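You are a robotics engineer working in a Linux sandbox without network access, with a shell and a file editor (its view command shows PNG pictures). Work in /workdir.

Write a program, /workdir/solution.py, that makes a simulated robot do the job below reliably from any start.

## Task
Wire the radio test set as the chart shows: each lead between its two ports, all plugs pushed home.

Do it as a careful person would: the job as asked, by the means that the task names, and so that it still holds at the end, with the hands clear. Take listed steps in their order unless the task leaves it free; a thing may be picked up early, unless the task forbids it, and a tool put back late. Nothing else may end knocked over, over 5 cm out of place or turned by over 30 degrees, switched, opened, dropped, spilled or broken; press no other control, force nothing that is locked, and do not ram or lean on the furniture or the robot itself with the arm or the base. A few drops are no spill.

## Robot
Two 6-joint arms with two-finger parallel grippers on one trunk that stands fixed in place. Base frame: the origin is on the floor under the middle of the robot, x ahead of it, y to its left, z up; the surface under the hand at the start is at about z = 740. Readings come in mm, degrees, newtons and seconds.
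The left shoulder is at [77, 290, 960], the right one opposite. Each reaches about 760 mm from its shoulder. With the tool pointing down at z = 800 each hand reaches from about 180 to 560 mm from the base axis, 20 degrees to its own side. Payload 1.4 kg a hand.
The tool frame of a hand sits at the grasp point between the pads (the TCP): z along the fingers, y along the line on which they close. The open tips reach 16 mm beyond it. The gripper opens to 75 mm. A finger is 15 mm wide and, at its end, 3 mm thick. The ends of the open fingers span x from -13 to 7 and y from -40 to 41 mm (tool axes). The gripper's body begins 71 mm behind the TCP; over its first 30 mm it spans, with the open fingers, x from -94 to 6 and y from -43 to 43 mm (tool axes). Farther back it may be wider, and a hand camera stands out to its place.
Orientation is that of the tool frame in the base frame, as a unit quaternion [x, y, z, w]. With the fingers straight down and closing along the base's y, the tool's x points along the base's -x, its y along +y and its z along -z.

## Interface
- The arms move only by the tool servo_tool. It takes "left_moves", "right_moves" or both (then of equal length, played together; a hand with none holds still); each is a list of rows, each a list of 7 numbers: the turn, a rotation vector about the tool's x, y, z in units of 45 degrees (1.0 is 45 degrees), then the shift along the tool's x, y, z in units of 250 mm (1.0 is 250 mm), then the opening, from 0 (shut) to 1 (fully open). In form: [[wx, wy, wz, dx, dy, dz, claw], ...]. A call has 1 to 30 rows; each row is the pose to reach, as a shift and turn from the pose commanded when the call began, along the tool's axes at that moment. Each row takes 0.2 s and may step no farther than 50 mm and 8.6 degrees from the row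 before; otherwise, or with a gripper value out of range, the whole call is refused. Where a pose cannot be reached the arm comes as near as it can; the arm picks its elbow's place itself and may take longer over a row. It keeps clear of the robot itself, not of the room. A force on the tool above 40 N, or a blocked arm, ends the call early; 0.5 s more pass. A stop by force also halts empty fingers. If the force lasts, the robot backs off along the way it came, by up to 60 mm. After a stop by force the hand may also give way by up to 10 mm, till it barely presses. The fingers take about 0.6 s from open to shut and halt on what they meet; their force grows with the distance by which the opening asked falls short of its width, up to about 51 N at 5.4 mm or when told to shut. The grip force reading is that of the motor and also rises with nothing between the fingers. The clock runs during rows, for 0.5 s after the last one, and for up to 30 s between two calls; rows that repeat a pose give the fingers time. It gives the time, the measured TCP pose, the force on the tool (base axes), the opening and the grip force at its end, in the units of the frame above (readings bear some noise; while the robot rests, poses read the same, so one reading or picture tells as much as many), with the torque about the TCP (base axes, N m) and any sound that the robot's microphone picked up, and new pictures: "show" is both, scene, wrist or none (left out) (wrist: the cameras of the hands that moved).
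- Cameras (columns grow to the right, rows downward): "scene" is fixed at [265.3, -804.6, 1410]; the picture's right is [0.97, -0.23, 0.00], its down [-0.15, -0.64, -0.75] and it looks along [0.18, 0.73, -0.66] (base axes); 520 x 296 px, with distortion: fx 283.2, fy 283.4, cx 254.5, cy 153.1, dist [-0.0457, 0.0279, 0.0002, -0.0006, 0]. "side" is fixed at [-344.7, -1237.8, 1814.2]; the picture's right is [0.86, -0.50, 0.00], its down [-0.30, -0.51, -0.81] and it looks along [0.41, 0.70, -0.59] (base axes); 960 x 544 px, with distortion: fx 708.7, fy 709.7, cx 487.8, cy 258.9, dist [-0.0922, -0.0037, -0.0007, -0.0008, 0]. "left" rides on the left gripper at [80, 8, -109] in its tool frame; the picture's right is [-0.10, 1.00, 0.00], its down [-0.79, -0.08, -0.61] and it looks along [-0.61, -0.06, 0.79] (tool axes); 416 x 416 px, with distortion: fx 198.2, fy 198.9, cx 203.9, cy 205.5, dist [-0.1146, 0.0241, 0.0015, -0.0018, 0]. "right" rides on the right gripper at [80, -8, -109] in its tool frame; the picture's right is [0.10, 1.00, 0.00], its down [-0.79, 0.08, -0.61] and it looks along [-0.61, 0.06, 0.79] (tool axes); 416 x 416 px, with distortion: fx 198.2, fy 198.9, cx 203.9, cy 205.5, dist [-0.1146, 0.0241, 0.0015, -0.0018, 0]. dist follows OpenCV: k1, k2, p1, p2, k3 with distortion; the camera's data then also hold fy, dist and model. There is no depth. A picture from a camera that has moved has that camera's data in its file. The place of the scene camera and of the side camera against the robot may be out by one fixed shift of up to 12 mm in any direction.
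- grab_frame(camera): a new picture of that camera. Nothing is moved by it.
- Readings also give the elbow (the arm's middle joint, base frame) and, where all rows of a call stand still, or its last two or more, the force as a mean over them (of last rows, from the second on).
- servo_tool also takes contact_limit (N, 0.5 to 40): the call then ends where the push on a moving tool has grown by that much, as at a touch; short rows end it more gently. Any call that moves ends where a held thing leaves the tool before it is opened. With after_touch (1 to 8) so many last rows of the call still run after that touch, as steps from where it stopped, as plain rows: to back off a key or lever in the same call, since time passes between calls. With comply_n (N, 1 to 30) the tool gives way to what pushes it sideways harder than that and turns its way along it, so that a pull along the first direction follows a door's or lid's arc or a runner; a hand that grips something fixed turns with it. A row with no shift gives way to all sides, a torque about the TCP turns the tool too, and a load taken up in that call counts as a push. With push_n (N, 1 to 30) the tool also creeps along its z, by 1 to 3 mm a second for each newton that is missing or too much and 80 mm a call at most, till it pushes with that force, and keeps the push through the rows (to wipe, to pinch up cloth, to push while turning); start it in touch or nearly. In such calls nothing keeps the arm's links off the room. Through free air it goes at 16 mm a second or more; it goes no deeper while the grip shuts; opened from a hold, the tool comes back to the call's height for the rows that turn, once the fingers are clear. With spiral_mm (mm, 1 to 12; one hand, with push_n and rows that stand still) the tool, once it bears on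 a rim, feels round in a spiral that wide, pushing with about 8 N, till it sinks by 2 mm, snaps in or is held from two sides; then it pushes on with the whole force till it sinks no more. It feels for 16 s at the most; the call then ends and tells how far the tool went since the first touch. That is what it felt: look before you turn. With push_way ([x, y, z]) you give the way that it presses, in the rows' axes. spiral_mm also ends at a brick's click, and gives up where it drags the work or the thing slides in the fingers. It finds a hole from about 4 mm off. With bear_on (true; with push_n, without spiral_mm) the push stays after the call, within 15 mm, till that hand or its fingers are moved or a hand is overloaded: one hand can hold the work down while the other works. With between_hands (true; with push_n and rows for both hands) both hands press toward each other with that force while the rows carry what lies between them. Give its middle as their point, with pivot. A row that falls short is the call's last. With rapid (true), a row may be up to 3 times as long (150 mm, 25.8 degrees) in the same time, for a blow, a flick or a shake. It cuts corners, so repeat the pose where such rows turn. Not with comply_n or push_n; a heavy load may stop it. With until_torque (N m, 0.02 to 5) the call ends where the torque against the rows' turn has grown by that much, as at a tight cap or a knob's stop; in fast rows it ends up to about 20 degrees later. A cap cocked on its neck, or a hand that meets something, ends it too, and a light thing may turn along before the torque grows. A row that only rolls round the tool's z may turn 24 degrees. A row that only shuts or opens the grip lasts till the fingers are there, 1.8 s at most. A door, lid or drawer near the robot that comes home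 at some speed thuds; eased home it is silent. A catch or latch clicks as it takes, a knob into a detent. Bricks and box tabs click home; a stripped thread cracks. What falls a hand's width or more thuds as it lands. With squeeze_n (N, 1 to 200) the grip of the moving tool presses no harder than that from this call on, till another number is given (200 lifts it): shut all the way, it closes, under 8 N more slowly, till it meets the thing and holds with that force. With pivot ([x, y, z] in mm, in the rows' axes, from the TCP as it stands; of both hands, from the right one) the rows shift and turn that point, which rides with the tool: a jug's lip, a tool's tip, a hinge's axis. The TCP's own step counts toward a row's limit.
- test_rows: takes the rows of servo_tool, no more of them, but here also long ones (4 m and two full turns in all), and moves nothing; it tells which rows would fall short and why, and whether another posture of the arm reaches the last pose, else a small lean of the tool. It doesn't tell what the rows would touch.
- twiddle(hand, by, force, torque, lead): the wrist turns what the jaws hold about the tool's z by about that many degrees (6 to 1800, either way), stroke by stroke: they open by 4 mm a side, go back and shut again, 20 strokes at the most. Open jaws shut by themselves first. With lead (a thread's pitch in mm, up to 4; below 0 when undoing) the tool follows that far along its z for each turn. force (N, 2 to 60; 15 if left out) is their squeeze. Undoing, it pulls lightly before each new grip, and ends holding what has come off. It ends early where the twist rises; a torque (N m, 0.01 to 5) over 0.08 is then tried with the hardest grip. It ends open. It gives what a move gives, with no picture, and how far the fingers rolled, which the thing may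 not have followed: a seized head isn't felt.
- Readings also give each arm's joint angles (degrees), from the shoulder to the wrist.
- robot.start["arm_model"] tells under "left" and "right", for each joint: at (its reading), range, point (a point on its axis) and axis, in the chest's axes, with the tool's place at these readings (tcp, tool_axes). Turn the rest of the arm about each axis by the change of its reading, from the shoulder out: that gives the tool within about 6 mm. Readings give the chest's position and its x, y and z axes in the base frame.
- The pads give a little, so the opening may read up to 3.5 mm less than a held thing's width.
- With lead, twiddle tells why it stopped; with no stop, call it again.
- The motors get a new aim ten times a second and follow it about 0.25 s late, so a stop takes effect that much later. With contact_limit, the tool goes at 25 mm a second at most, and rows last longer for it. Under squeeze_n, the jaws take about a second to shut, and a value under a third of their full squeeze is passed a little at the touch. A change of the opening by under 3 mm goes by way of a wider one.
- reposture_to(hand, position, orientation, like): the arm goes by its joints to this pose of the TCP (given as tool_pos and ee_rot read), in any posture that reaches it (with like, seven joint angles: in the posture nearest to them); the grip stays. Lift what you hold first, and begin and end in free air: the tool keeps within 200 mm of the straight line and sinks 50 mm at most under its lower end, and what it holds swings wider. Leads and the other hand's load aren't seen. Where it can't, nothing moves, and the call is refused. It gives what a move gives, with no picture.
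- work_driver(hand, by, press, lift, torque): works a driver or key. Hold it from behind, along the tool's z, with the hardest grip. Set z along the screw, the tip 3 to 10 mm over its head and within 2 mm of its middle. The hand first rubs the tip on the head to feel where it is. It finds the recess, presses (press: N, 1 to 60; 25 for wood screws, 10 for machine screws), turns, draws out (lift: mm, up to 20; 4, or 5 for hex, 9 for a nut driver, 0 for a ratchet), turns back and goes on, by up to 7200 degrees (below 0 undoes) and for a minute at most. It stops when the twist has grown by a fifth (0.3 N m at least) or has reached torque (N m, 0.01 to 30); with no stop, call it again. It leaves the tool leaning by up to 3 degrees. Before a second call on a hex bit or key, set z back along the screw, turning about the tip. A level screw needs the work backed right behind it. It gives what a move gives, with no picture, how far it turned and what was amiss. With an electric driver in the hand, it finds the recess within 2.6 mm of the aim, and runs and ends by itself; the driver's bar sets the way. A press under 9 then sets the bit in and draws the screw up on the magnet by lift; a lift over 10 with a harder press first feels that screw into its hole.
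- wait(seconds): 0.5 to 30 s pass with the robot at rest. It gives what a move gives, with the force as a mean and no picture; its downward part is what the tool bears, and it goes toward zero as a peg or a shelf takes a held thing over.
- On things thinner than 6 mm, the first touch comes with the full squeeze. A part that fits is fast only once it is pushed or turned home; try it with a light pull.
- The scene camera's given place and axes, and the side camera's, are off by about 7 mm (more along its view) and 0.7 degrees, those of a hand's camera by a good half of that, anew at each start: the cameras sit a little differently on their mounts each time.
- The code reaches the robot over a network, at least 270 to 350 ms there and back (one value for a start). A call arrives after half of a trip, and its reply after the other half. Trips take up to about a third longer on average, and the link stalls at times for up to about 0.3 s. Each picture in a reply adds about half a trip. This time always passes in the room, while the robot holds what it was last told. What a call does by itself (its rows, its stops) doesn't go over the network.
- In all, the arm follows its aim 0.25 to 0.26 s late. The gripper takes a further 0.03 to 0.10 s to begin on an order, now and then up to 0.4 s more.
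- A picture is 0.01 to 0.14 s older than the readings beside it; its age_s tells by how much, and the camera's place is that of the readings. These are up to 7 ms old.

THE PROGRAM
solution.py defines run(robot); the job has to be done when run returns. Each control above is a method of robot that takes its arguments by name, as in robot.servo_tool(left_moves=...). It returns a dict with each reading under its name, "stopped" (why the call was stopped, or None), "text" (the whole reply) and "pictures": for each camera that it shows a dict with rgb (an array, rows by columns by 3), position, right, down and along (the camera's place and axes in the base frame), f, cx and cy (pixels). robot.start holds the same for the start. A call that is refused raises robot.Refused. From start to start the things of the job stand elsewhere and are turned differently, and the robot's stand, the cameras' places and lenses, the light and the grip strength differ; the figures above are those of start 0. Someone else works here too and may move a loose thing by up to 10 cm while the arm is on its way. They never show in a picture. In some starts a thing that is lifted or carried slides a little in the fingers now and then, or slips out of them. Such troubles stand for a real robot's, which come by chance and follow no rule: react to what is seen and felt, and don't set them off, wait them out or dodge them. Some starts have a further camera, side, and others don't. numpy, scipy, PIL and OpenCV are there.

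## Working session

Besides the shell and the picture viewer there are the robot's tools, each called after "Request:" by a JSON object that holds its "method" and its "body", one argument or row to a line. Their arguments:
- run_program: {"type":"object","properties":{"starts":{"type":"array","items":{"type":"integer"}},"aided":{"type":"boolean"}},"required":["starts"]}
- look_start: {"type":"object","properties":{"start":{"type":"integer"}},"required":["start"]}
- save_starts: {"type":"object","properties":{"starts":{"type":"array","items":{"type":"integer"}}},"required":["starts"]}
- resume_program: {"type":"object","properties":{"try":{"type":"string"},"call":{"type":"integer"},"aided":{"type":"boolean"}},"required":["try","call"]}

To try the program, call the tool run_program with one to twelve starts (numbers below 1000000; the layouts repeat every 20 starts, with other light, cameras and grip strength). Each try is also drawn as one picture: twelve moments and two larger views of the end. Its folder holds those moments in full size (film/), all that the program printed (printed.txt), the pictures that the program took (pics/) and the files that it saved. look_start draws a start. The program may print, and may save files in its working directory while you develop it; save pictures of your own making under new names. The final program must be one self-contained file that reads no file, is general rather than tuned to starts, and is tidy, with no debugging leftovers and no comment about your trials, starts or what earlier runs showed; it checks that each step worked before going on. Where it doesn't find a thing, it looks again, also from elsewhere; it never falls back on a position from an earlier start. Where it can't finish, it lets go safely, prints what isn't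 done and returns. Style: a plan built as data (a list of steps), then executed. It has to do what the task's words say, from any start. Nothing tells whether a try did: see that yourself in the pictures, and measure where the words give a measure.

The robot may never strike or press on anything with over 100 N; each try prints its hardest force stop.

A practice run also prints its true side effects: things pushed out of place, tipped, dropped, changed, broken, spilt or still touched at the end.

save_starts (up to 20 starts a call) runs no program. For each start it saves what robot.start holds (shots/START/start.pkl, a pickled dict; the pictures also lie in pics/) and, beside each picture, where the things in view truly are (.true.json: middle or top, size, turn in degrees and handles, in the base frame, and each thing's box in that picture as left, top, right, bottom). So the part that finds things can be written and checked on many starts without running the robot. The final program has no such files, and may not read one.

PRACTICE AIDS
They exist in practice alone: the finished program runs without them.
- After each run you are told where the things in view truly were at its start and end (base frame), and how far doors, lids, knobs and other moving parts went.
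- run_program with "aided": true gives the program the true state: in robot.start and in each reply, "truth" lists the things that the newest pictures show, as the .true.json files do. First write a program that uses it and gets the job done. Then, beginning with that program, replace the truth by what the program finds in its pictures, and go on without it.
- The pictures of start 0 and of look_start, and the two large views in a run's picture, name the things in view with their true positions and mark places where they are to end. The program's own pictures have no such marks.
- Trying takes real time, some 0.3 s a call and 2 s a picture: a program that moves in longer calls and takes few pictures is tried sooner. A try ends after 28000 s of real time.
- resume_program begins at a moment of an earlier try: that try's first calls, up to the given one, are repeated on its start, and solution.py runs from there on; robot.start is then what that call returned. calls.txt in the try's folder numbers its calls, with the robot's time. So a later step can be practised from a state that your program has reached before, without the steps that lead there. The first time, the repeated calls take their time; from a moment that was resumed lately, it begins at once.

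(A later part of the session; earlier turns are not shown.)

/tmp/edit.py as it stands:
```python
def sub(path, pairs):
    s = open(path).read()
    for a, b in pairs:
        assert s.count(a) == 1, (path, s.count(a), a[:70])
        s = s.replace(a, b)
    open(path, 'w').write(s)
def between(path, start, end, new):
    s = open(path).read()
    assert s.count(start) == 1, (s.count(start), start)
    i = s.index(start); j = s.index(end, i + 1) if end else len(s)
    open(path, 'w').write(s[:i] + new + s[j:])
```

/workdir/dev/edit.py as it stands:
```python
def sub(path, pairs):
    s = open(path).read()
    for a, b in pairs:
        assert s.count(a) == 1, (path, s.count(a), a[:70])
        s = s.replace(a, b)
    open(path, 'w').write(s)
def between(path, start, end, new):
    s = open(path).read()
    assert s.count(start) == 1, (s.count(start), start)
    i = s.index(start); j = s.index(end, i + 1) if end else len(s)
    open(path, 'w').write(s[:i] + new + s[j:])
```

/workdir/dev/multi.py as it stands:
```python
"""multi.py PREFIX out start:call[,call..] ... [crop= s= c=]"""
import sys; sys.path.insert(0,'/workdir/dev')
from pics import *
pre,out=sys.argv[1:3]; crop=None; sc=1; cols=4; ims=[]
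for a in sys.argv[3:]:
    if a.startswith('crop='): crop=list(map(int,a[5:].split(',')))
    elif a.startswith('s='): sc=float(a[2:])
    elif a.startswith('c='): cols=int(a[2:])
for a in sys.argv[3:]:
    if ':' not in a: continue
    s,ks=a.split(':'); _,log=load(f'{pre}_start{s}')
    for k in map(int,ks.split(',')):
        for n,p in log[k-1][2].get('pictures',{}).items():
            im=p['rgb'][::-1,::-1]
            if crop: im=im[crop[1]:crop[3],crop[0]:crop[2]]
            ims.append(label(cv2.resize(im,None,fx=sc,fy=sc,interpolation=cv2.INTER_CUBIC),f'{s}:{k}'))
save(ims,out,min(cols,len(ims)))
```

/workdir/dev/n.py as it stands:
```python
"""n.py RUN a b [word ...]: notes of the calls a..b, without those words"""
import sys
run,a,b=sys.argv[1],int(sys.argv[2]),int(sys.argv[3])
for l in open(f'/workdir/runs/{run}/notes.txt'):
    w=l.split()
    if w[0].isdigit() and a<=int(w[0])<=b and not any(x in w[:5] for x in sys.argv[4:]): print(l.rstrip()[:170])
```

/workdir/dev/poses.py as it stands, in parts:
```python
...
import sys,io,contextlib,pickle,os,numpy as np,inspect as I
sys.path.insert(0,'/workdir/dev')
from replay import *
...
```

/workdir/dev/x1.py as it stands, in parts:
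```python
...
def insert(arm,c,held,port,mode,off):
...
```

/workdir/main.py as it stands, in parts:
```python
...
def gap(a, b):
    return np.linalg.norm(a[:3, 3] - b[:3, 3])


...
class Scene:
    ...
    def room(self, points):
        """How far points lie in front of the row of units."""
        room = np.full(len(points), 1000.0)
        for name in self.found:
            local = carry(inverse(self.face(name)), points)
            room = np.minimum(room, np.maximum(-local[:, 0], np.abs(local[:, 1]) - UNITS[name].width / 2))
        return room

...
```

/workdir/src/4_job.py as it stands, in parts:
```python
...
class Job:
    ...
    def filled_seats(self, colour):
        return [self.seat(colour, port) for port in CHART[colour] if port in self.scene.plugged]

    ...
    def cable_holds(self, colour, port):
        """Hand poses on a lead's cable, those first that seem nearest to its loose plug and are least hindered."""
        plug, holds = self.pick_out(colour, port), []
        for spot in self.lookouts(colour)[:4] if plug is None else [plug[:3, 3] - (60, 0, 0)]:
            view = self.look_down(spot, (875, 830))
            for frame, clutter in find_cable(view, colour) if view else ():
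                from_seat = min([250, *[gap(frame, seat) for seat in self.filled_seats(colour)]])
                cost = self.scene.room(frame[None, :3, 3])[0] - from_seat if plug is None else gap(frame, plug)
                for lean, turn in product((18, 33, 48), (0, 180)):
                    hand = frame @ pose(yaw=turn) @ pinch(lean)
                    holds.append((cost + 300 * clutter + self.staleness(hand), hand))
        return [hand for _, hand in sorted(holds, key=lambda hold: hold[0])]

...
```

```bash
cd /workdir && python dev/n.py 021_start2 0 130 standoff seat down ready in | grep -v "locate [0-9]* \[\] \[\]" | head -60; grep -n "DRAW" runs/021_start2/notes.txt | cut -c1-100
```

```text
18 984s l DRAW OUT (431, -1, -56) (353, -26, 124) f[3. -1. 0.]
22 994s l shut 1.0 f[-3. 3. 1.]
29 1015s r locate 5 [0.77] [(575, 13, 35)] f[3. 2. -0.]
30 1018s r locate 7 [0.75] [(576, 13, 34)] f[-3. -3. -0.]
31 1021s r DRAW OUT (454, -33, 8) (353, -50, -172) f[-4. -3. -1.]
38 1036s r locate 7 [0.73] [(578, 14, 34)] f[-3. -3. -0.]
39 1038s r locate 7 [0.79] [(577, 14, 34)] f[-4. -3. -0.]
40 1007s l DRAW OUT (458, 120, 42) (353, 65, -138) f[-2. -2. -0.]
46 1057s l shut 1.5 f[-3. 2. 2.]
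51 1070s l locate 9 [('again', 0.27)] [] f[-4. 3. -0.]
53 1080s r locate 9 [0.78] [(409, 112, 17)] f[-4. -3. -1.]
55 1089s l locate 4 [0.7] [(409, 111, 27)] f[-4. 2. -0.]
55 1089s l grip left ('cable 3', 33, 0, 0) 111 161 work 338 (391, 165, -13) f[-4. 2. -0.]
56 1096s l hover 0 0.42 [0.5 1.8 0.9 -2.3 1.3 -4. ] f[-2. 3. -0.]
60 1102s l shut 1.5 f[1. -0. 1.]
65 1114s l locate 4 [0.71, 0.67, ('again', 0.67)] [(496, 40, 1)] f[-3. 1. 0.]
66 1117s l locate 8 [0.76, 0.59] [(496, 41, 2)] f[-4. 3. -0.]
66 1084s r grip right ('work', 0) 0 0 work 0 False f[-1. 2. -1.]
68 1128s r hover 6 0.75 [0.3 0.2 0.4 0.8 1. -0.5] f[-2. -3. 1.]
71 1133s r shut 14.5 f[-2. -2. 1.] [('red', 504, 40, 747, 1, 87)]
74 1143s r probe [2.7 -0.7 -1.5] f[-7. -2. 4.] [('red', 508, -102, 768, 0, 96)]
75 1147s r push snap [-0.1 0.5 0. -0.3 0.1 0.2] f[-7. -1. 6.] [('red', 515, -102, 770, 0, 89)]
92 1196s r PRESS yellow ('switch', 'LAN') 14.2 [-1.4 -0.1 -0.8] f[-1. -1. 1.] [('yel', 517, -50, 769, -1, 92)]
93 1200s r push [-3. -0.2 -1.1 -0.8 0.2 -0.1] f[-6. -2. 5.] [('yel', 517, -50, 769, 0, 92)]
96 1207s r locate 8 [0.8] [(381, 132, 26)] f[-5. -3. -1.]
98 1216s l locate 4 [0.68] [(381, 131, 23)] f[-3. 2. 0.]
98 1216s l grip left ('cable 0', 18, 0, 0) 86 127 work 159 (363, 149, 23) f[-3. 2. 0.]
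99 1223s l hover 0 0.67 [-0.5 -0.7 -0.3 -2.7 -0.5 1.9] f[1. -0. -0.]
103 1230s l shut 2.2 f[-2. 2. 1.]
108 1241s l locate 4 [0.66] [(354, 157, 54)] f[-3. 1. -0.]
108 1241s l grip left ('work', 0) 0 0 work 0 False f[-3. 1. -0.]
109 1245s l hover 4 0.42 [0.4 -0.8 -3. -3.7 3.2 -2.3] f[-1. 2. 0.]
112 1251s l shut 14.5 f[-1. -0. 2.] [('red', 362, 161, 747, 53, 88)]
118 1265s l probe [3. 0.1 1.6] f[-11. 2. 8.] [('red', 510, 140, 768, 0, 97)]
119 1269s l push snap [-1.5 0.2 0.5 0.1 0. -0.5] f[-7. 2. 6.] [('red', 515, 140, 770, 0, 89)]
11:18 984s l DRAW OUT (431, -1, -56) (353, -26, 124) f[3. -1. 0.]
17:31 1021s r DRAW OUT (454, -33, 8) (353, -50, -172) f[-4. -3. -1.]
23:40 1007s l DRAW OUT (458, 120, 42) (353, 65, -138) f[-2. -2. -0.]
```

```bash
cd /workdir && cat > /tmp/e.py <<'EOF'
import sys; sys.path.insert(0,'/workdir/dev')
from edit import *
J='/workdir/src/4_job.py'
sub(J,[
('''                from_seat = min([250, *[gap(frame, seat) for seat in self.filled_seats(colour)]])
                cost = self.scene.room(frame[None, :3, 3])[0] - from_seat if plug is None else gap(frame, plug)
''','''                cost = self.scene.room(frame[None, :3, 3])[0] if plug is None else gap(frame, plug)
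                cost += sum(np.interp(gap(frame, seat), (80, 120, 250), (500, 130, 0))
                            for seat in self.filled_seats(colour))
''')])
EOF
python /tmp/e.py && ./build.sh && grep -n "truth" src/*.py dev/notes.py | cut -c1-120
```

```text
dev/notes.py:13:        near = [(x['name'][:3], *map(int, x['centre']), int(x['yaw'] + 90), x.get('tilt')) for x in r.ge
```

Request:
{"method": "run_program", "body": {
  "starts": [22,36,39,25,21,24,27,31],
  "aided": false
}}

```text
start 22: the program ran to its end; ended at 875 s after 306 calls; force stops 0; side effects: none; picture: runs/022_start22/film.png
truly, at the start (base frame, mm): yellow lead middle [280.0, 24.0, 743.0]; yellow plug middle [396.0, 56.0, 747.0], turned -95.0 degrees; yellow plug middle [388.0, -29.0, 747.0], turned -95.0 degrees; red lead middle [314.0, -200.0, 744.0]; red plug middle [424.0, -160.0, 747.0], turned -91.0 degrees; red plug middle [423.0, -247.0, 747.0], turned -95.0 degrees; blue lead middle [392.0, 234.0, 743.0]; blue plug middle [497.0, 287.0, 747.0], turned -85.0 degrees; blue plug middle [505.0, 201.0, 747.0], turned -85.0 degrees; orange lead middle [250.0, -413.0, 744.0]; orange plug middle [367.0, -405.0, 747.0], turned -107.0 degrees; orange plug middle [341.0, -487.0, 747.0], turned -107.0 degrees; white lead middle [356.0, -253.0, 743.0]; white plug middle [465.0, -208.0, 747.0], turned -89.0 degrees; white plug middle [466.0, -294.0, 747.0], turned -89.0 degrees; black lead middle [323.0, -395.0, 746.0]
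truly, at the end (base frame, mm): yellow lead middle [423.0, 63.0, 756.0]; yellow plug middle [518.0, 195.0, 770.0], turned -89.0 degrees; yellow plug middle [517.0, -50.0, 770.0], turned -93.0 degrees; red lead middle [424.0, 25.0, 756.0]; red plug middle [515.0, 140.0, 770.0], turned -89.0 degrees; red plug middle [515.0, -102.0, 770.0], turned -91.0 degrees; blue lead middle [423.0, -33.0, 754.0]; blue plug middle [515.0, 85.0, 770.0], turned -90.0 degrees; blue plug middle [515.0, -154.0, 770.0], turned -90.0 degrees; orange lead middle [421.0, -326.0, 755.0]; orange plug middle [515.0, -206.0, 770.0], turned -90.0 degrees; orange plug middle [515.0, -445.0, 770.0], turned -90.0 degrees; white lead middle [422.0, -377.0, 752.0]; white plug middle [515.0, -258.0, 770.0], turned -90.0 degrees; white plug middle [515.0, -500.0, 769.0], turned -90.0 degrees; black lead middle [434.0, -422.0, 752.0]
All six leads are plugged in.
calls 306 pics 80 real 1150 in calls 1043

start 36: the program ran to its end; ended at 926 s after 311 calls; force stops 0; side effects: none; picture: runs/022_start36/film.png
truly, at the start (base frame, mm): yellow lead middle [406.0, 173.0, 743.0]; yellow plug middle [503.0, 242.0, 747.0], turned -76.0 degrees; yellow plug middle [526.0, 159.0, 747.0], turned -76.0 degrees; red lead middle [347.0, -73.0, 743.0]; red plug middle [452.0, -21.0, 747.0], turned -85.0 degrees; red plug middle [460.0, -106.0, 747.0], turned -86.0 degrees; blue lead middle [326.0, 346.0, 743.0]; blue plug middle [430.0, 400.0, 747.0], turned -84.0 degrees; blue plug middle [439.0, 314.0, 747.0], turned -84.0 degrees; orange lead middle [429.0, -517.0, 743.0]; orange plug middle [505.0, -427.0, 747.0], turned -61.0 degrees; orange plug middle [546.0, -502.0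, 747.0], turned -61.0 degrees; white lead middle [367.0, -99.0, 744.0]; white plug middle [479.0, -58.0, 747.0], turned -92.0 degrees; white plug middle [473.0, -144.0, 747.0], turned -91.0 degrees; black lead middle [246.0, -177.0, 744.0]
truly, at the end (base frame, mm): yellow lead middle [429.0, 206.0, 756.0]; yellow plug middle [517.0, 345.0, 770.0], turned -90.0 degrees; yellow plug middle [517.0, 100.0, 770.0], turned -90.0 degrees; red lead middle [426.0, 160.0, 755.0]; red plug middle [515.0, 289.0, 770.0], turned -88.0 degrees; red plug middle [515.0, 48.0, 770.0], turned -88.0 degrees; blue lead middle [424.0, 128.0, 758.0]; blue plug middle [515.0, 235.0, 770.0], turned -90.0 degrees; blue plug middle [515.0, -4.0, 770.0], turned -91.0 degrees; orange lead middle [421.0, -176.0, 753.0]; orange plug middle [515.0, -57.0, 770.0], turned -88.0 degrees; orange plug middle [515.0, -295.0, 770.0], turned -90.0 degrees; white lead middle [439.0, -223.0, 758.0]; white plug middle [515.0, -108.0, 770.0], turned -90.0 degrees; white plug middle [515.0, -350.0, 770.0], turned -90.0 degrees; black lead middle [423.0, -283.0, 754.0]
All six leads are plugged in.
calls 311 pics 88 real 1417 in calls 1308

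start 39: the program ran to its end; ended at 1063 s after 384 calls; force stops 0; side effects: none; picture: runs/022_start39/film.png
truly, at the start (base frame, mm): yellow lead middle [331.0, 64.0, 745.0]; yellow plug middle [445.0, 100.0, 747.0], turned -94.0 degrees; yellow plug middle [441.0, 14.0, 747.0], turned -93.0 degrees; red lead middle [321.0, -156.0, 743.0]; red plug middle [419.0, -90.0, 747.0], turned -78.0 degrees; red plug middle [436.0, -175.0, 747.0], turned -77.0 degrees; blue lead middle [326.0, 151.0, 743.0]; blue plug middle [393.0, 247.0, 747.0], turned -57.0 degrees; blue plug middle [441.0, 176.0, 747.0], turned -57.0 degrees; orange lead middle [382.0, -619.0, 743.0]; orange plug middle [485.0, -562.0, 747.0], turned -82.0 degrees; orange plug middle [496.0, -648.0, 747.0], turned -82.0 degrees; white lead middle [339.0, -237.0, 744.0]; white plug middle [454.0, -215.0, 747.0], turned -100.0 degrees; white plug middle [438.0, -300.0, 747.0], turned -101.0 degrees; black lead middle [318.0, -414.0, 743.0]
truly, at the end (base frame, mm): yellow lead middle [423.0, 71.0, 753.0]; yellow plug middle [517.0, 195.0, 770.0], turned -90.0 degrees; yellow plug middle [517.0, -50.0, 770.0], turned -90.0 degrees; red lead middle [434.0, 1.0, 761.0]; red plug middle [515.0, 140.0, 770.0], turned -90.0 degrees; red plug middle [515.0, -102.0, 770.0], turned -89.0 degrees; blue lead middle [424.0, -42.0, 752.0]; blue plug middle [515.0, 85.0, 770.0], turned -90.0 degrees; blue plug middle [514.0, -154.0, 769.0], turned -91.0 degrees; orange lead middle [423.0, -318.0, 757.0]; orange plug middle [515.0, -206.0, 770.0], turned -89.0 degrees; orange plug middle [514.0, -445.0, 771.0], turned -90.0 degrees; white lead middle [424.0, -372.0, 756.0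]; white plug middle [515.0, -258.0, 770.0], turned -90.0 degrees; white plug middle [515.0, -500.0, 770.0], turned -91.0 degrees; black lead middle [423.0, -431.0, 754.0]
All six leads are plugged in.
calls 384 pics 100 real 1384 in calls 1245

start 25: the program ran to its end; ended at 1651 s after 543 calls; force stops 0; side effects: none; picture: runs/022_start25/film.png
truly, at the start (base frame, mm): yellow lead middle [315.0, 184.0, 747.0]; yellow plug middle [430.0, 227.0, 747.0], turned -97.0 degrees; yellow plug middle [419.0, 142.0, 747.0], turned -97.0 degrees; red lead middle [290.0, -15.0, 743.0]; red plug middle [392.0, 43.0, 747.0], turned -82.0 degrees; red plug middle [404.0, -42.0, 747.0], turned -82.0 degrees; blue lead middle [231.0, 128.0, 743.0]; blue plug middle [301.0, 223.0, 747.0], turned -58.0 degrees; blue plug middle [347.0, 150.0, 747.0], turned -58.0 degrees; orange lead middle [339.0, -477.0, 743.0]; orange plug middle [435.0, -408.0, 747.0], turned -75.0 degrees; orange plug middle [456.0, -491.0, 747.0], turned -75.0 degrees; white lead middle [272.0, -128.0, 743.0]; white plug middle [387.0, -104.0, 747.0], turned -99.0 degrees; white plug middle [373.0, -189.0, 747.0], turned -99.0 degrees; black lead middle [353.0, -253.0, 743.0]
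truly, at the end (base frame, mm): yellow lead middle [434.0, 56.0, 763.0]; yellow plug middle [450.0, 225.0, 747.0], turned 132.0 degrees; yellow plug middle [445.0, 23.0, 756.0], turned -76.0 degrees; red lead middle [372.0, 119.0, 755.0]; red plug middle [465.0, 240.0, 770.0], turned -90.0 degrees; red plug middle [465.0, -2.0, 770.0], turned -92.0 degrees; blue lead middle [388.0, 48.0, 770.0]; blue plug middle [464.0, 184.0, 770.0], turned -86.0 degrees; blue plug middle [465.0, -54.0, 770.0], turned 90.0 degrees; orange lead middle [371.0, -226.0, 755.0]; orange plug middle [465.0, -106.0, 770.0], turned -90.0 degrees; orange plug middle [465.0, -345.0, 770.0], turned -90.0 degrees; white lead middle [372.0, -280.0, 754.0]; white plug middle [465.0, -158.0, 770.0], turned -89.0 degrees; white plug middle [465.0, -400.0, 770.0], turned -91.0 degrees; black lead middle [373.0, -332.0, 753.0]
Not done: the yellow lead is not in the analyser's port LAN.
Not done: the yellow lead is not in the switch's port LAN.
calls 543 pics 177 real 2300 in calls 1972

start 21: the program ran to its end; ended at 737 s after 258 calls; force stops 0; side effects: none; picture: runs/022_start21/film.png
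truly, at the start (base frame, mm): yellow lead middle [329.0, 158.0, 743.0]; yellow plug middle [429.0, 225.0, 747.0], turned -77.0 degrees; yellow plug middle [448.0, 142.0, 747.0], turned -77.0 degrees; red lead middle [285.0, -43.0, 743.0]; red plug middle [377.0, 29.0, 747.0], turned -77.0 degrees; red plug middle [403.0, -54.0, 747.0], turned -74.0 degrees; blue lead middle [358.0, 511.0, 743.0]; blue plug middle [473.0, 486.0, 747.0], turned -123.0 degrees; blue plug middle [426.0, 414.0, 747.0], turned -123.0 degrees; orange lead middle [335.0, -432.0, 743.0]; orange plug middle [409.0, -340.0, 747.0], turned -60.0 degrees; orange plug middle [451.0, -415.0, 747.0], turned -60.0 degrees; white lead middle [271.0, -63.0, 744.0]; white plug middle [378.0, -10.0, 747.0], turned -82.0 degrees; white plug middle [382.0, -97.0, 747.0], turned -87.0 degrees; black lead middle [267.0, -236.0, 743.0]
truly, at the end (base frame, mm): yellow lead middle [377.0, 259.0, 755.0]; yellow plug middle [468.0, 395.0, 770.0], turned -90.0 degrees; yellow plug middle [468.0, 150.0, 770.0], turned -90.0 degrees; red lead middle [372.0, 219.0, 754.0]; red plug middle [465.0, 340.0, 770.0], turned -90.0 degrees; red plug middle [465.0, 98.0, 770.0], turned -91.0 degrees; blue lead middle [374.0, 177.0, 754.0]; blue plug middle [465.0, 285.0, 769.0], turned -90.0 degrees; blue plug middle [465.0, 46.0, 770.0], turned -91.0 degrees; orange lead middle [372.0, -126.0, 754.0]; orange plug middle [465.0, -6.0, 770.0], turned -90.0 degrees; orange plug middle [465.0, -245.0, 770.0], turned -90.0 degrees; white lead middle [372.0, -180.0, 756.0]; white plug middle [465.0, -58.0, 770.0], turned -90.0 degrees; white plug middle [465.0, -300.0, 770.0], turned -90.0 degrees; black lead middle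 [373.0, -233.0, 754.0]
All six leads are plugged in.
calls 258 pics 72 real 924 in calls 839

start 24: the program ran to its end; ended at 738 s after 270 calls; force stops 0; side effects: none; picture: runs/022_start24/film.png
truly, at the start (base frame, mm): yellow lead middle [282.0, 60.0, 743.0]; yellow plug middle [371.0, 141.0, 747.0], turned -69.0 degrees; yellow plug middle [402.0, 61.0, 747.0], turned -69.0 degrees; red lead middle [304.0, -68.0, 743.0]; red plug middle [415.0, -28.0, 747.0], turned -92.0 degrees; red plug middle [412.0, -114.0, 747.0], turned -92.0 degrees; blue lead middle [274.0, 241.0, 743.0]; blue plug middle [381.0, 291.0, 747.0], turned -86.0 degrees; blue plug middle [386.0, 205.0, 747.0], turned -86.0 degrees; orange lead middle [252.0, -487.0, 743.0]; orange plug middle [366.0, -460.0, 747.0], turned -98.0 degrees; orange plug middle [354.0, -545.0, 747.0], turned -98.0 degrees; white lead middle [302.0, -258.0, 743.0]; white plug middle [385.0, -177.0, 747.0], turned -66.0 degrees; white plug middle [421.0, -255.0, 747.0], turned -66.0 degrees; black lead middle [278.0, -408.0, 744.0]
truly, at the end (base frame, mm): yellow lead middle [373.0, 121.0, 753.0]; yellow plug middle [467.0, 245.0, 770.0], turned -90.0 degrees; yellow plug middle [467.0, 0.0, 770.0], turned -90.0 degrees; red lead middle [372.0, 68.0, 756.0]; red plug middle [465.0, 190.0, 770.0], turned -90.0 degrees; red plug middle [465.0, -52.0, 770.0], turned -91.0 degrees; blue lead middle [371.0, 15.0, 754.0]; blue plug middle [465.0, 134.0, 770.0], turned -88.0 degrees; blue plug middle [465.0, -104.0, 770.0], turned -91.0 degrees; orange lead middle [375.0, -289.0, 756.0]; orange plug middle [465.0, -157.0, 770.0], turned -89.0 degrees; orange plug middle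 [464.0, -395.0, 770.0], turned -91.0 degrees; white lead middle [373.0, -325.0, 755.0]; white plug middle [465.0, -208.0, 769.0], turned -90.0 degrees; white plug middle [465.0, -450.0, 770.0], turned -90.0 degrees; black lead middle [377.0, -368.0, 755.0]
All six leads are plugged in.
calls 270 pics 70 real 926 in calls 838

start 27: the program ran to its end; ended at 763 s after 272 calls; force stops 0; side effects: none; picture: runs/022_start27/film.png
truly, at the start (base frame, mm): yellow lead middle [376.0, 353.0, 743.0]; yellow plug middle [495.0, 341.0, 747.0], turned -117.0 degrees; yellow plug middle [456.0, 264.0, 747.0], turned -117.0 degrees; red lead middle [372.0, 120.0, 743.0]; red plug middle [482.0, 160.0, 747.0], turned -92.0 degrees; red plug middle [480.0, 74.0, 747.0], turned -92.0 degrees; blue lead middle [370.0, 460.0, 744.0]; blue plug middle [490.0, 473.0, 747.0], turned -102.0 degrees; blue plug middle [461.0, 388.0, 747.0], turned -107.0 degrees; orange lead middle [285.0, -401.0, 743.0]; orange plug middle [354.0, -305.0, 747.0], turned -57.0 degrees; orange plug middle [401.0, -377.0, 747.0], turned -57.0 degrees; white lead middle [383.0, -74.0, 743.0]; white plug middle [449.0, 21.0, 747.0], turned -58.0 degrees; white plug middle [499.0, -49.0, 747.0], turned -56.0 degrees; black lead middle [376.0, -101.0, 745.0]
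truly, at the end (base frame, mm): yellow lead middle [423.0, 272.0, 754.0]; yellow plug middle [518.0, 395.0, 770.0], turned -90.0 degrees; yellow plug middle [518.0, 150.0, 770.0], turned -90.0 degrees; red lead middle [424.0, 214.0, 755.0]; red plug middle [515.0, 340.0, 770.0], turned -90.0 degrees; red plug middle [515.0, 98.0, 770.0], turned -91.0 degrees; blue lead middle [421.0, 164.0, 755.0]; blue plug middle [515.0, 285.0, 770.0], turned -91.0 degrees; blue plug middle [515.0, 46.0, 770.0], turned -93.0 degrees; orange lead middle [423.0, -124.0, 755.0]; orange plug middle [515.0, -6.0, 770.0], turned -90.0 degrees; orange plug middle [515.0, -245.0, 770.0], turned -90.0 degrees; white lead middle [422.0, -180.0, 754.0]; white plug middle [515.0, -58.0, 770.0], turned -90.0 degrees; white plug middle [515.0, -300.0, 770.0], turned -90.0 degrees; black lead middle [423.0, -232.0, 753.0]
All six leads are plugged in.
calls 272 pics 73 real 996 in calls 904

start 31: the program ran to its end; ended at 992 s after 342 calls; force stops 0; side effects: none; picture: runs/022_start31/film.png
truly, at the start (base frame, mm): yellow lead middle [352.0, -20.0, 745.0]; yellow plug middle [444.0, 57.0, 747.0], turned -71.0 degrees; yellow plug middle [473.0, -26.0, 747.0], turned -73.0 degrees; red lead middle [333.0, -41.0, 745.0]; red plug middle [456.0, 7.0, 747.0], turned -83.0 degrees; red plug middle [429.0, -78.0, 747.0], turned -84.0 degrees; blue lead middle [370.0, 277.0, 743.0]; blue plug middle [478.0, 324.0, 747.0], turned -88.0 degrees; blue plug middle [481.0, 238.0, 747.0], turned -88.0 degrees; orange lead middle [314.0, -441.0, 743.0]; orange plug middle [431.0, -426.0, 747.0], turned -104.0 degrees; orange plug middle [410.0, -509.0, 747.0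], turned -104.0 degrees; white lead middle [319.0, -123.0, 743.0]; white plug middle [437.0, -127.0, 747.0], turned -113.0 degrees; white plug middle [403.0, -206.0, 747.0], turned -114.0 degrees; black lead middle [340.0, -318.0, 743.0]
truly, at the end (base frame, mm): yellow lead middle [424.0, 178.0, 756.0]; yellow plug middle [518.0, 295.0, 770.0], turned -90.0 degrees; yellow plug middle [517.0, 50.0, 770.0], turned -90.0 degrees; red lead middle [425.0, 130.0, 756.0]; red plug middle [515.0, 240.0, 770.0], turned -90.0 degrees; red plug middle [515.0, -2.0, 770.0], turned -91.0 degrees; blue lead middle [431.0, 83.0, 754.0]; blue plug middle [515.0, 185.0, 770.0], turned -90.0 degrees; blue plug middle [515.0, -53.0, 770.0], turned -94.0 degrees; orange lead middle [432.0, -252.0, 756.0]; orange plug middle [515.0, -107.0, 770.0], turned -87.0 degrees; orange plug middle [514.0, -346.0, 770.0], turned -88.0 degrees; white lead middle [423.0, -272.0, 753.0]; white plug middle [515.0, -158.0, 770.0], turned -89.0 degrees; white plug middle [515.0, -400.0, 770.0], turned -91.0 degrees; black lead middle [445.0, -330.0, 763.0]
All six leads are plugged in.
calls 342 pics 95 real 1481 in calls 1357
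```

```bash
cd /workdir && python dev/odd.py 022 25 | cut -c1-250 | head -70; grep -c WEDGED runs/022*/notes.txt
```

```text
# 022_start25 grasps 58 clears 3
black chamber DC
  28 98s L[.67,.66] [(470,-275,11)] r cable 0 48 0 0 c144 w0->(416,-311,11) h0.62 s1.9
  37 124s L[.81,.38] [(416,-314,-3)] r work 0 c0 h0.86 s14.4 i0.46/-0.5 p[2.6,0.6,-1.,] SNAP
clear blue switch B yellow red
  96 281s L[.84,.75] [(300,218,33),(346,146,32)] l cable 4 33 180 0 c245 w0->(292,182,32) h0.67 s1.5
red analyser TX
  131 378s L[.84,.83] [(403,-42,8),(355,6,4)] l body 7 18 0 0 c107 w59->(391,6,4) h0.79 s14.4
  142 402s L[.89,.82] [(391,4,4),(403,-42,12)] l work 0 c0 h0.62 s14.4 i0.5/-0.5 p[2.1,0.7,-0.2] SNAP
blue analyser RX
  164 465s L[.82,.78] [(301,220,13),(324,171,23)] l body 0 4 0 0 c96 w27->(355,292,13) h0.83 s14.4
  173 487s L[.83,.69] [(354,293,17),(325,172,18)] l body 0 4 0 0 c96 w22->(372,311,17) h0.86 s14.4
  182 507s L[.85,.65] [(371,311,19),(325,176,8)] l work 0 c7 h0.77 s14.4 i0.53/-0.8 p[3.,0.8,-0.,] SNAP
blue switch B
  194 539s L[.8] [(325,175,10)] l cable 0 4 0 0 c218 w106->(343,283,10) h0.72 s1.9
  203 561s L[.78] [(351,255,4)] l body -7 33 0 0 c145 w97->(369,327,4) h0.78 s14.4
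  213 587s8,.53,('again',.0)] L[.75,.64] [(378,267,44)] l cable 3 18 0 0 c209 w610->(378,303,-22) h0.0 s2.2
  222 612s L[.68,.54] [(370,270,4)] l cable 0 18 0 0 c218 w236->(388,342,4) h0.79 s2.2
  233 639sL[.62,('again',.0)] L[.69,.56] [(383,288,44)] l cable 0 4 0 0 c248 w295->(383,306,-22) h0.78 s1.9 {WEDGED 1.5 f[-0. -0. -1.]}
  247 277s L[.81,.51,.36] [(377,274,56)] r work 35 c543 h0.43 s14.1 i0.23/-1.2
  265 738s,-.0)] L[.4,.36,('again',.55)] [(367,193,82)] l cable 5 48 0 0 c464 w1119->(367,265,-41) h0.42 s1.5 {STOP , approached as far as the arm can: row 12 (row 12: the arm would meet the robot's body; short by 16.0 mm and 5.0 degree f[1. -1. -2.]
FAILED
inspect 9 ['blu 0.89 0.7 -4.6'] ["{PRESS blue ('analyser', 'RX') 14.4 [-0.6 0.1 -0.5] f[-1. -0. 2.]}", ' x'] ['FAILED']
yellow analyser LAN
  319 880s L[.62,.35,.35] [(427,278,119)] l body 0 48 180 0 c268 w47->(409,296,119) h0.3 s14.4
  329 907s L[.63] [(405,289,123)] l cable 0 4 0 0 c146 w0->(387,289,0) h0.6 s2.2
  338 936s L[.65] [(385,312,46)] l work 0 c1 h0.38 s14.4 i0.38/0.8 p[2.9,0.,-0.2] SNAP
yellow switch LAN
  354 982s L[] L[] L[] L[.42] L[.33] [(360,177,-15)] l cable 2 18 0 0 c168 w357->(396,285,-15) h0.0 s1.9
  366 1020sagain',.13)] L[] L[.64] L[.51] [(380,210,-42)] l body 7 18 0 0 c576 w752->(398,138,21) h0.23 s14.4
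  379 1053sin',.25)] L[.39] L[.52] L[.43] [(406,136,-12)] l cable 1 18 0 0 c257 w260->(424,100,-12) h0.44 s2.6 {WEDGED 1.9 f[-0. -0. -1.]}
  392 1082s L[.5] [(414,101,-31)] l work 0 c47 h0.2 s14.4 i0.29/-2.0 p[2.5,0.5,-0.4] SNAP
blue switch B {DRAW OUT (316, 161, 69) (310, 108, -111) f[-3. 2. -2.]} d[2.1,1.1,2.9] s0.0 {DRAW OUT (321, 158, -110) (310, 106, 70) f[2. -0. -0.]} d[0.6,-0.5,-0.9] s1.9 {WEDGED 1.5 f[0. 0. -0.]}
FAILED
blue switch B
  435 1265s] L[.55,.51,.33] L[.47] L[.48] [(345,182,136)] l cable 1 4 180 0 c573 w875->(327,74,6) h0.49 s2.6
  445 1174s L[('again',.0)] L[.88] [(411,116,14)] r work 0 c134 h0.74 s14.4 i0.32/0.4 p[1.,1.9,-1.1] SNAP
inspect 10 ['red 0.69 1.9 3.', 'red 0.82 1.4 5.2'] ["{PRESS red ('switch', 'A') 14.4 [-1.4 1.2 -0.2] f[-2. 2. 1.]}", ' x', "{PRESS red ('analyser', 'TX') 14.4 [0.4 -0.2 0.5] f[-0. -0. 2.]}", ' x'] ['FAILED']
yellow analyser LAN
FAILED
yellow switch LAN
FAILED
yellow analyser LAN
FAILED
inspect 10 [] [] ['FAILED']
yellow switch LAN
FAILED
yellow analyser LAN
FAILED
yellow switch LAN
FAILED
inspect 10 [] [] ['FAILED']
yellow switch LAN
FAILED
yellow analyser LAN
FAILED
yellow switch LAN
FAILED
inspect 10 [] [] ['FAILED']
yellow switch LAN
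FAILED
yellow analyser LAN
FAILED
yellow switch LAN
FAILED
inspect 10 [] [] ['FAILED']
yellow switch LAN
FAILED
yellow analyser LAN
FAILED
runs/022_start21/notes.txt:0
runs/022_start22/notes.txt:0
runs/022_start24/notes.txt:0
runs/022_start25/notes.txt:3
runs/022_start27/notes.txt:0
runs/022_start31/notes.txt:2
runs/022_start36/notes.txt:0
runs/022_start39/notes.txt:0
```

View /workdir/runs/022_start25/film.png

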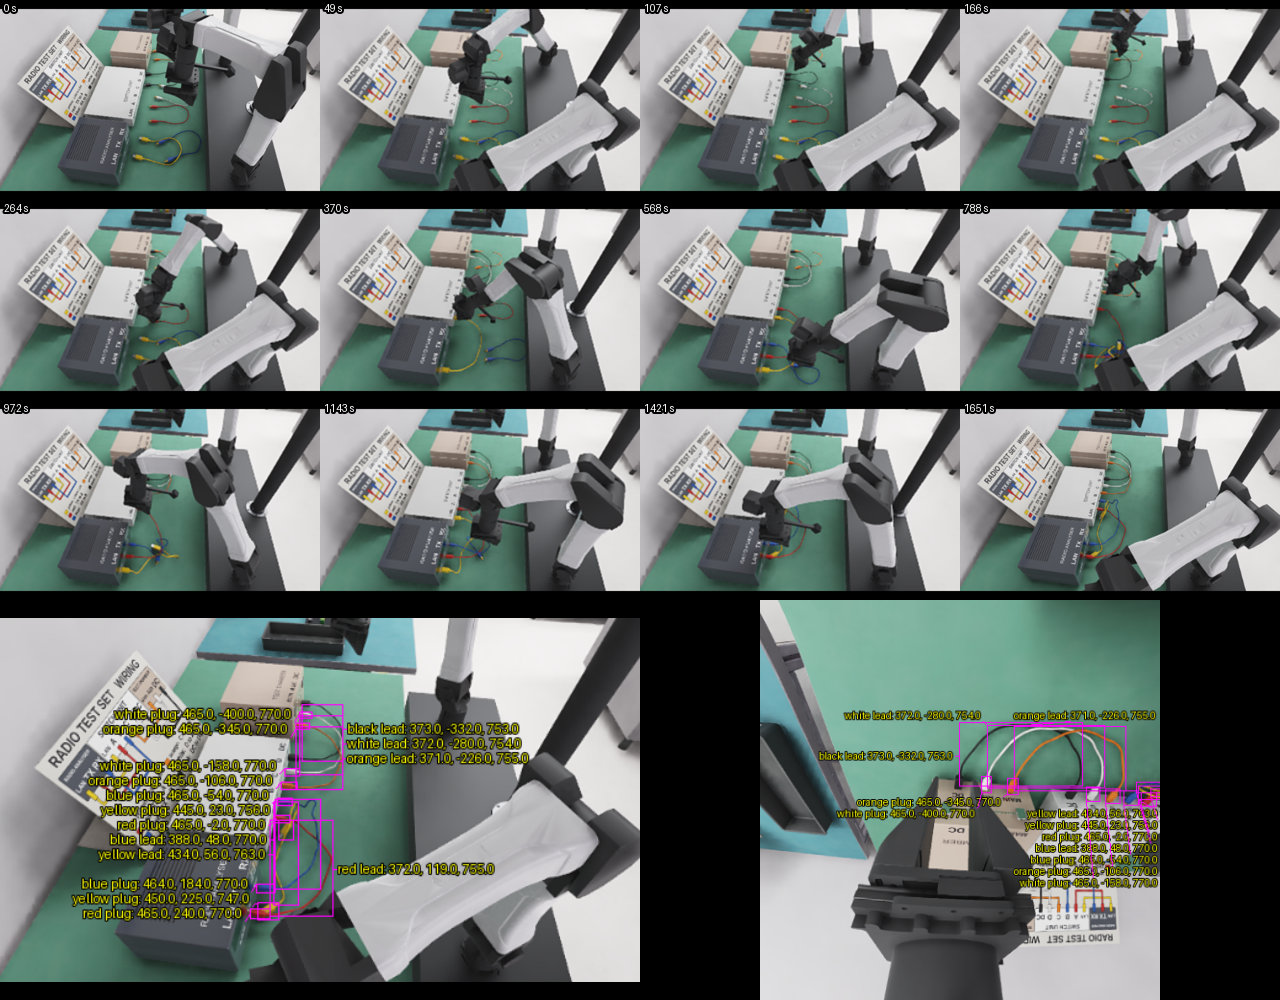

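```bash
cd /workdir && python dev/multi.py 022 out 25:96,131,164,182,194,203,213,222,233,247,253,254,265,319,338,354,366,392,435,445 c=5 s=.9 crop=0,130,416,416
```

```text
(no output)
```

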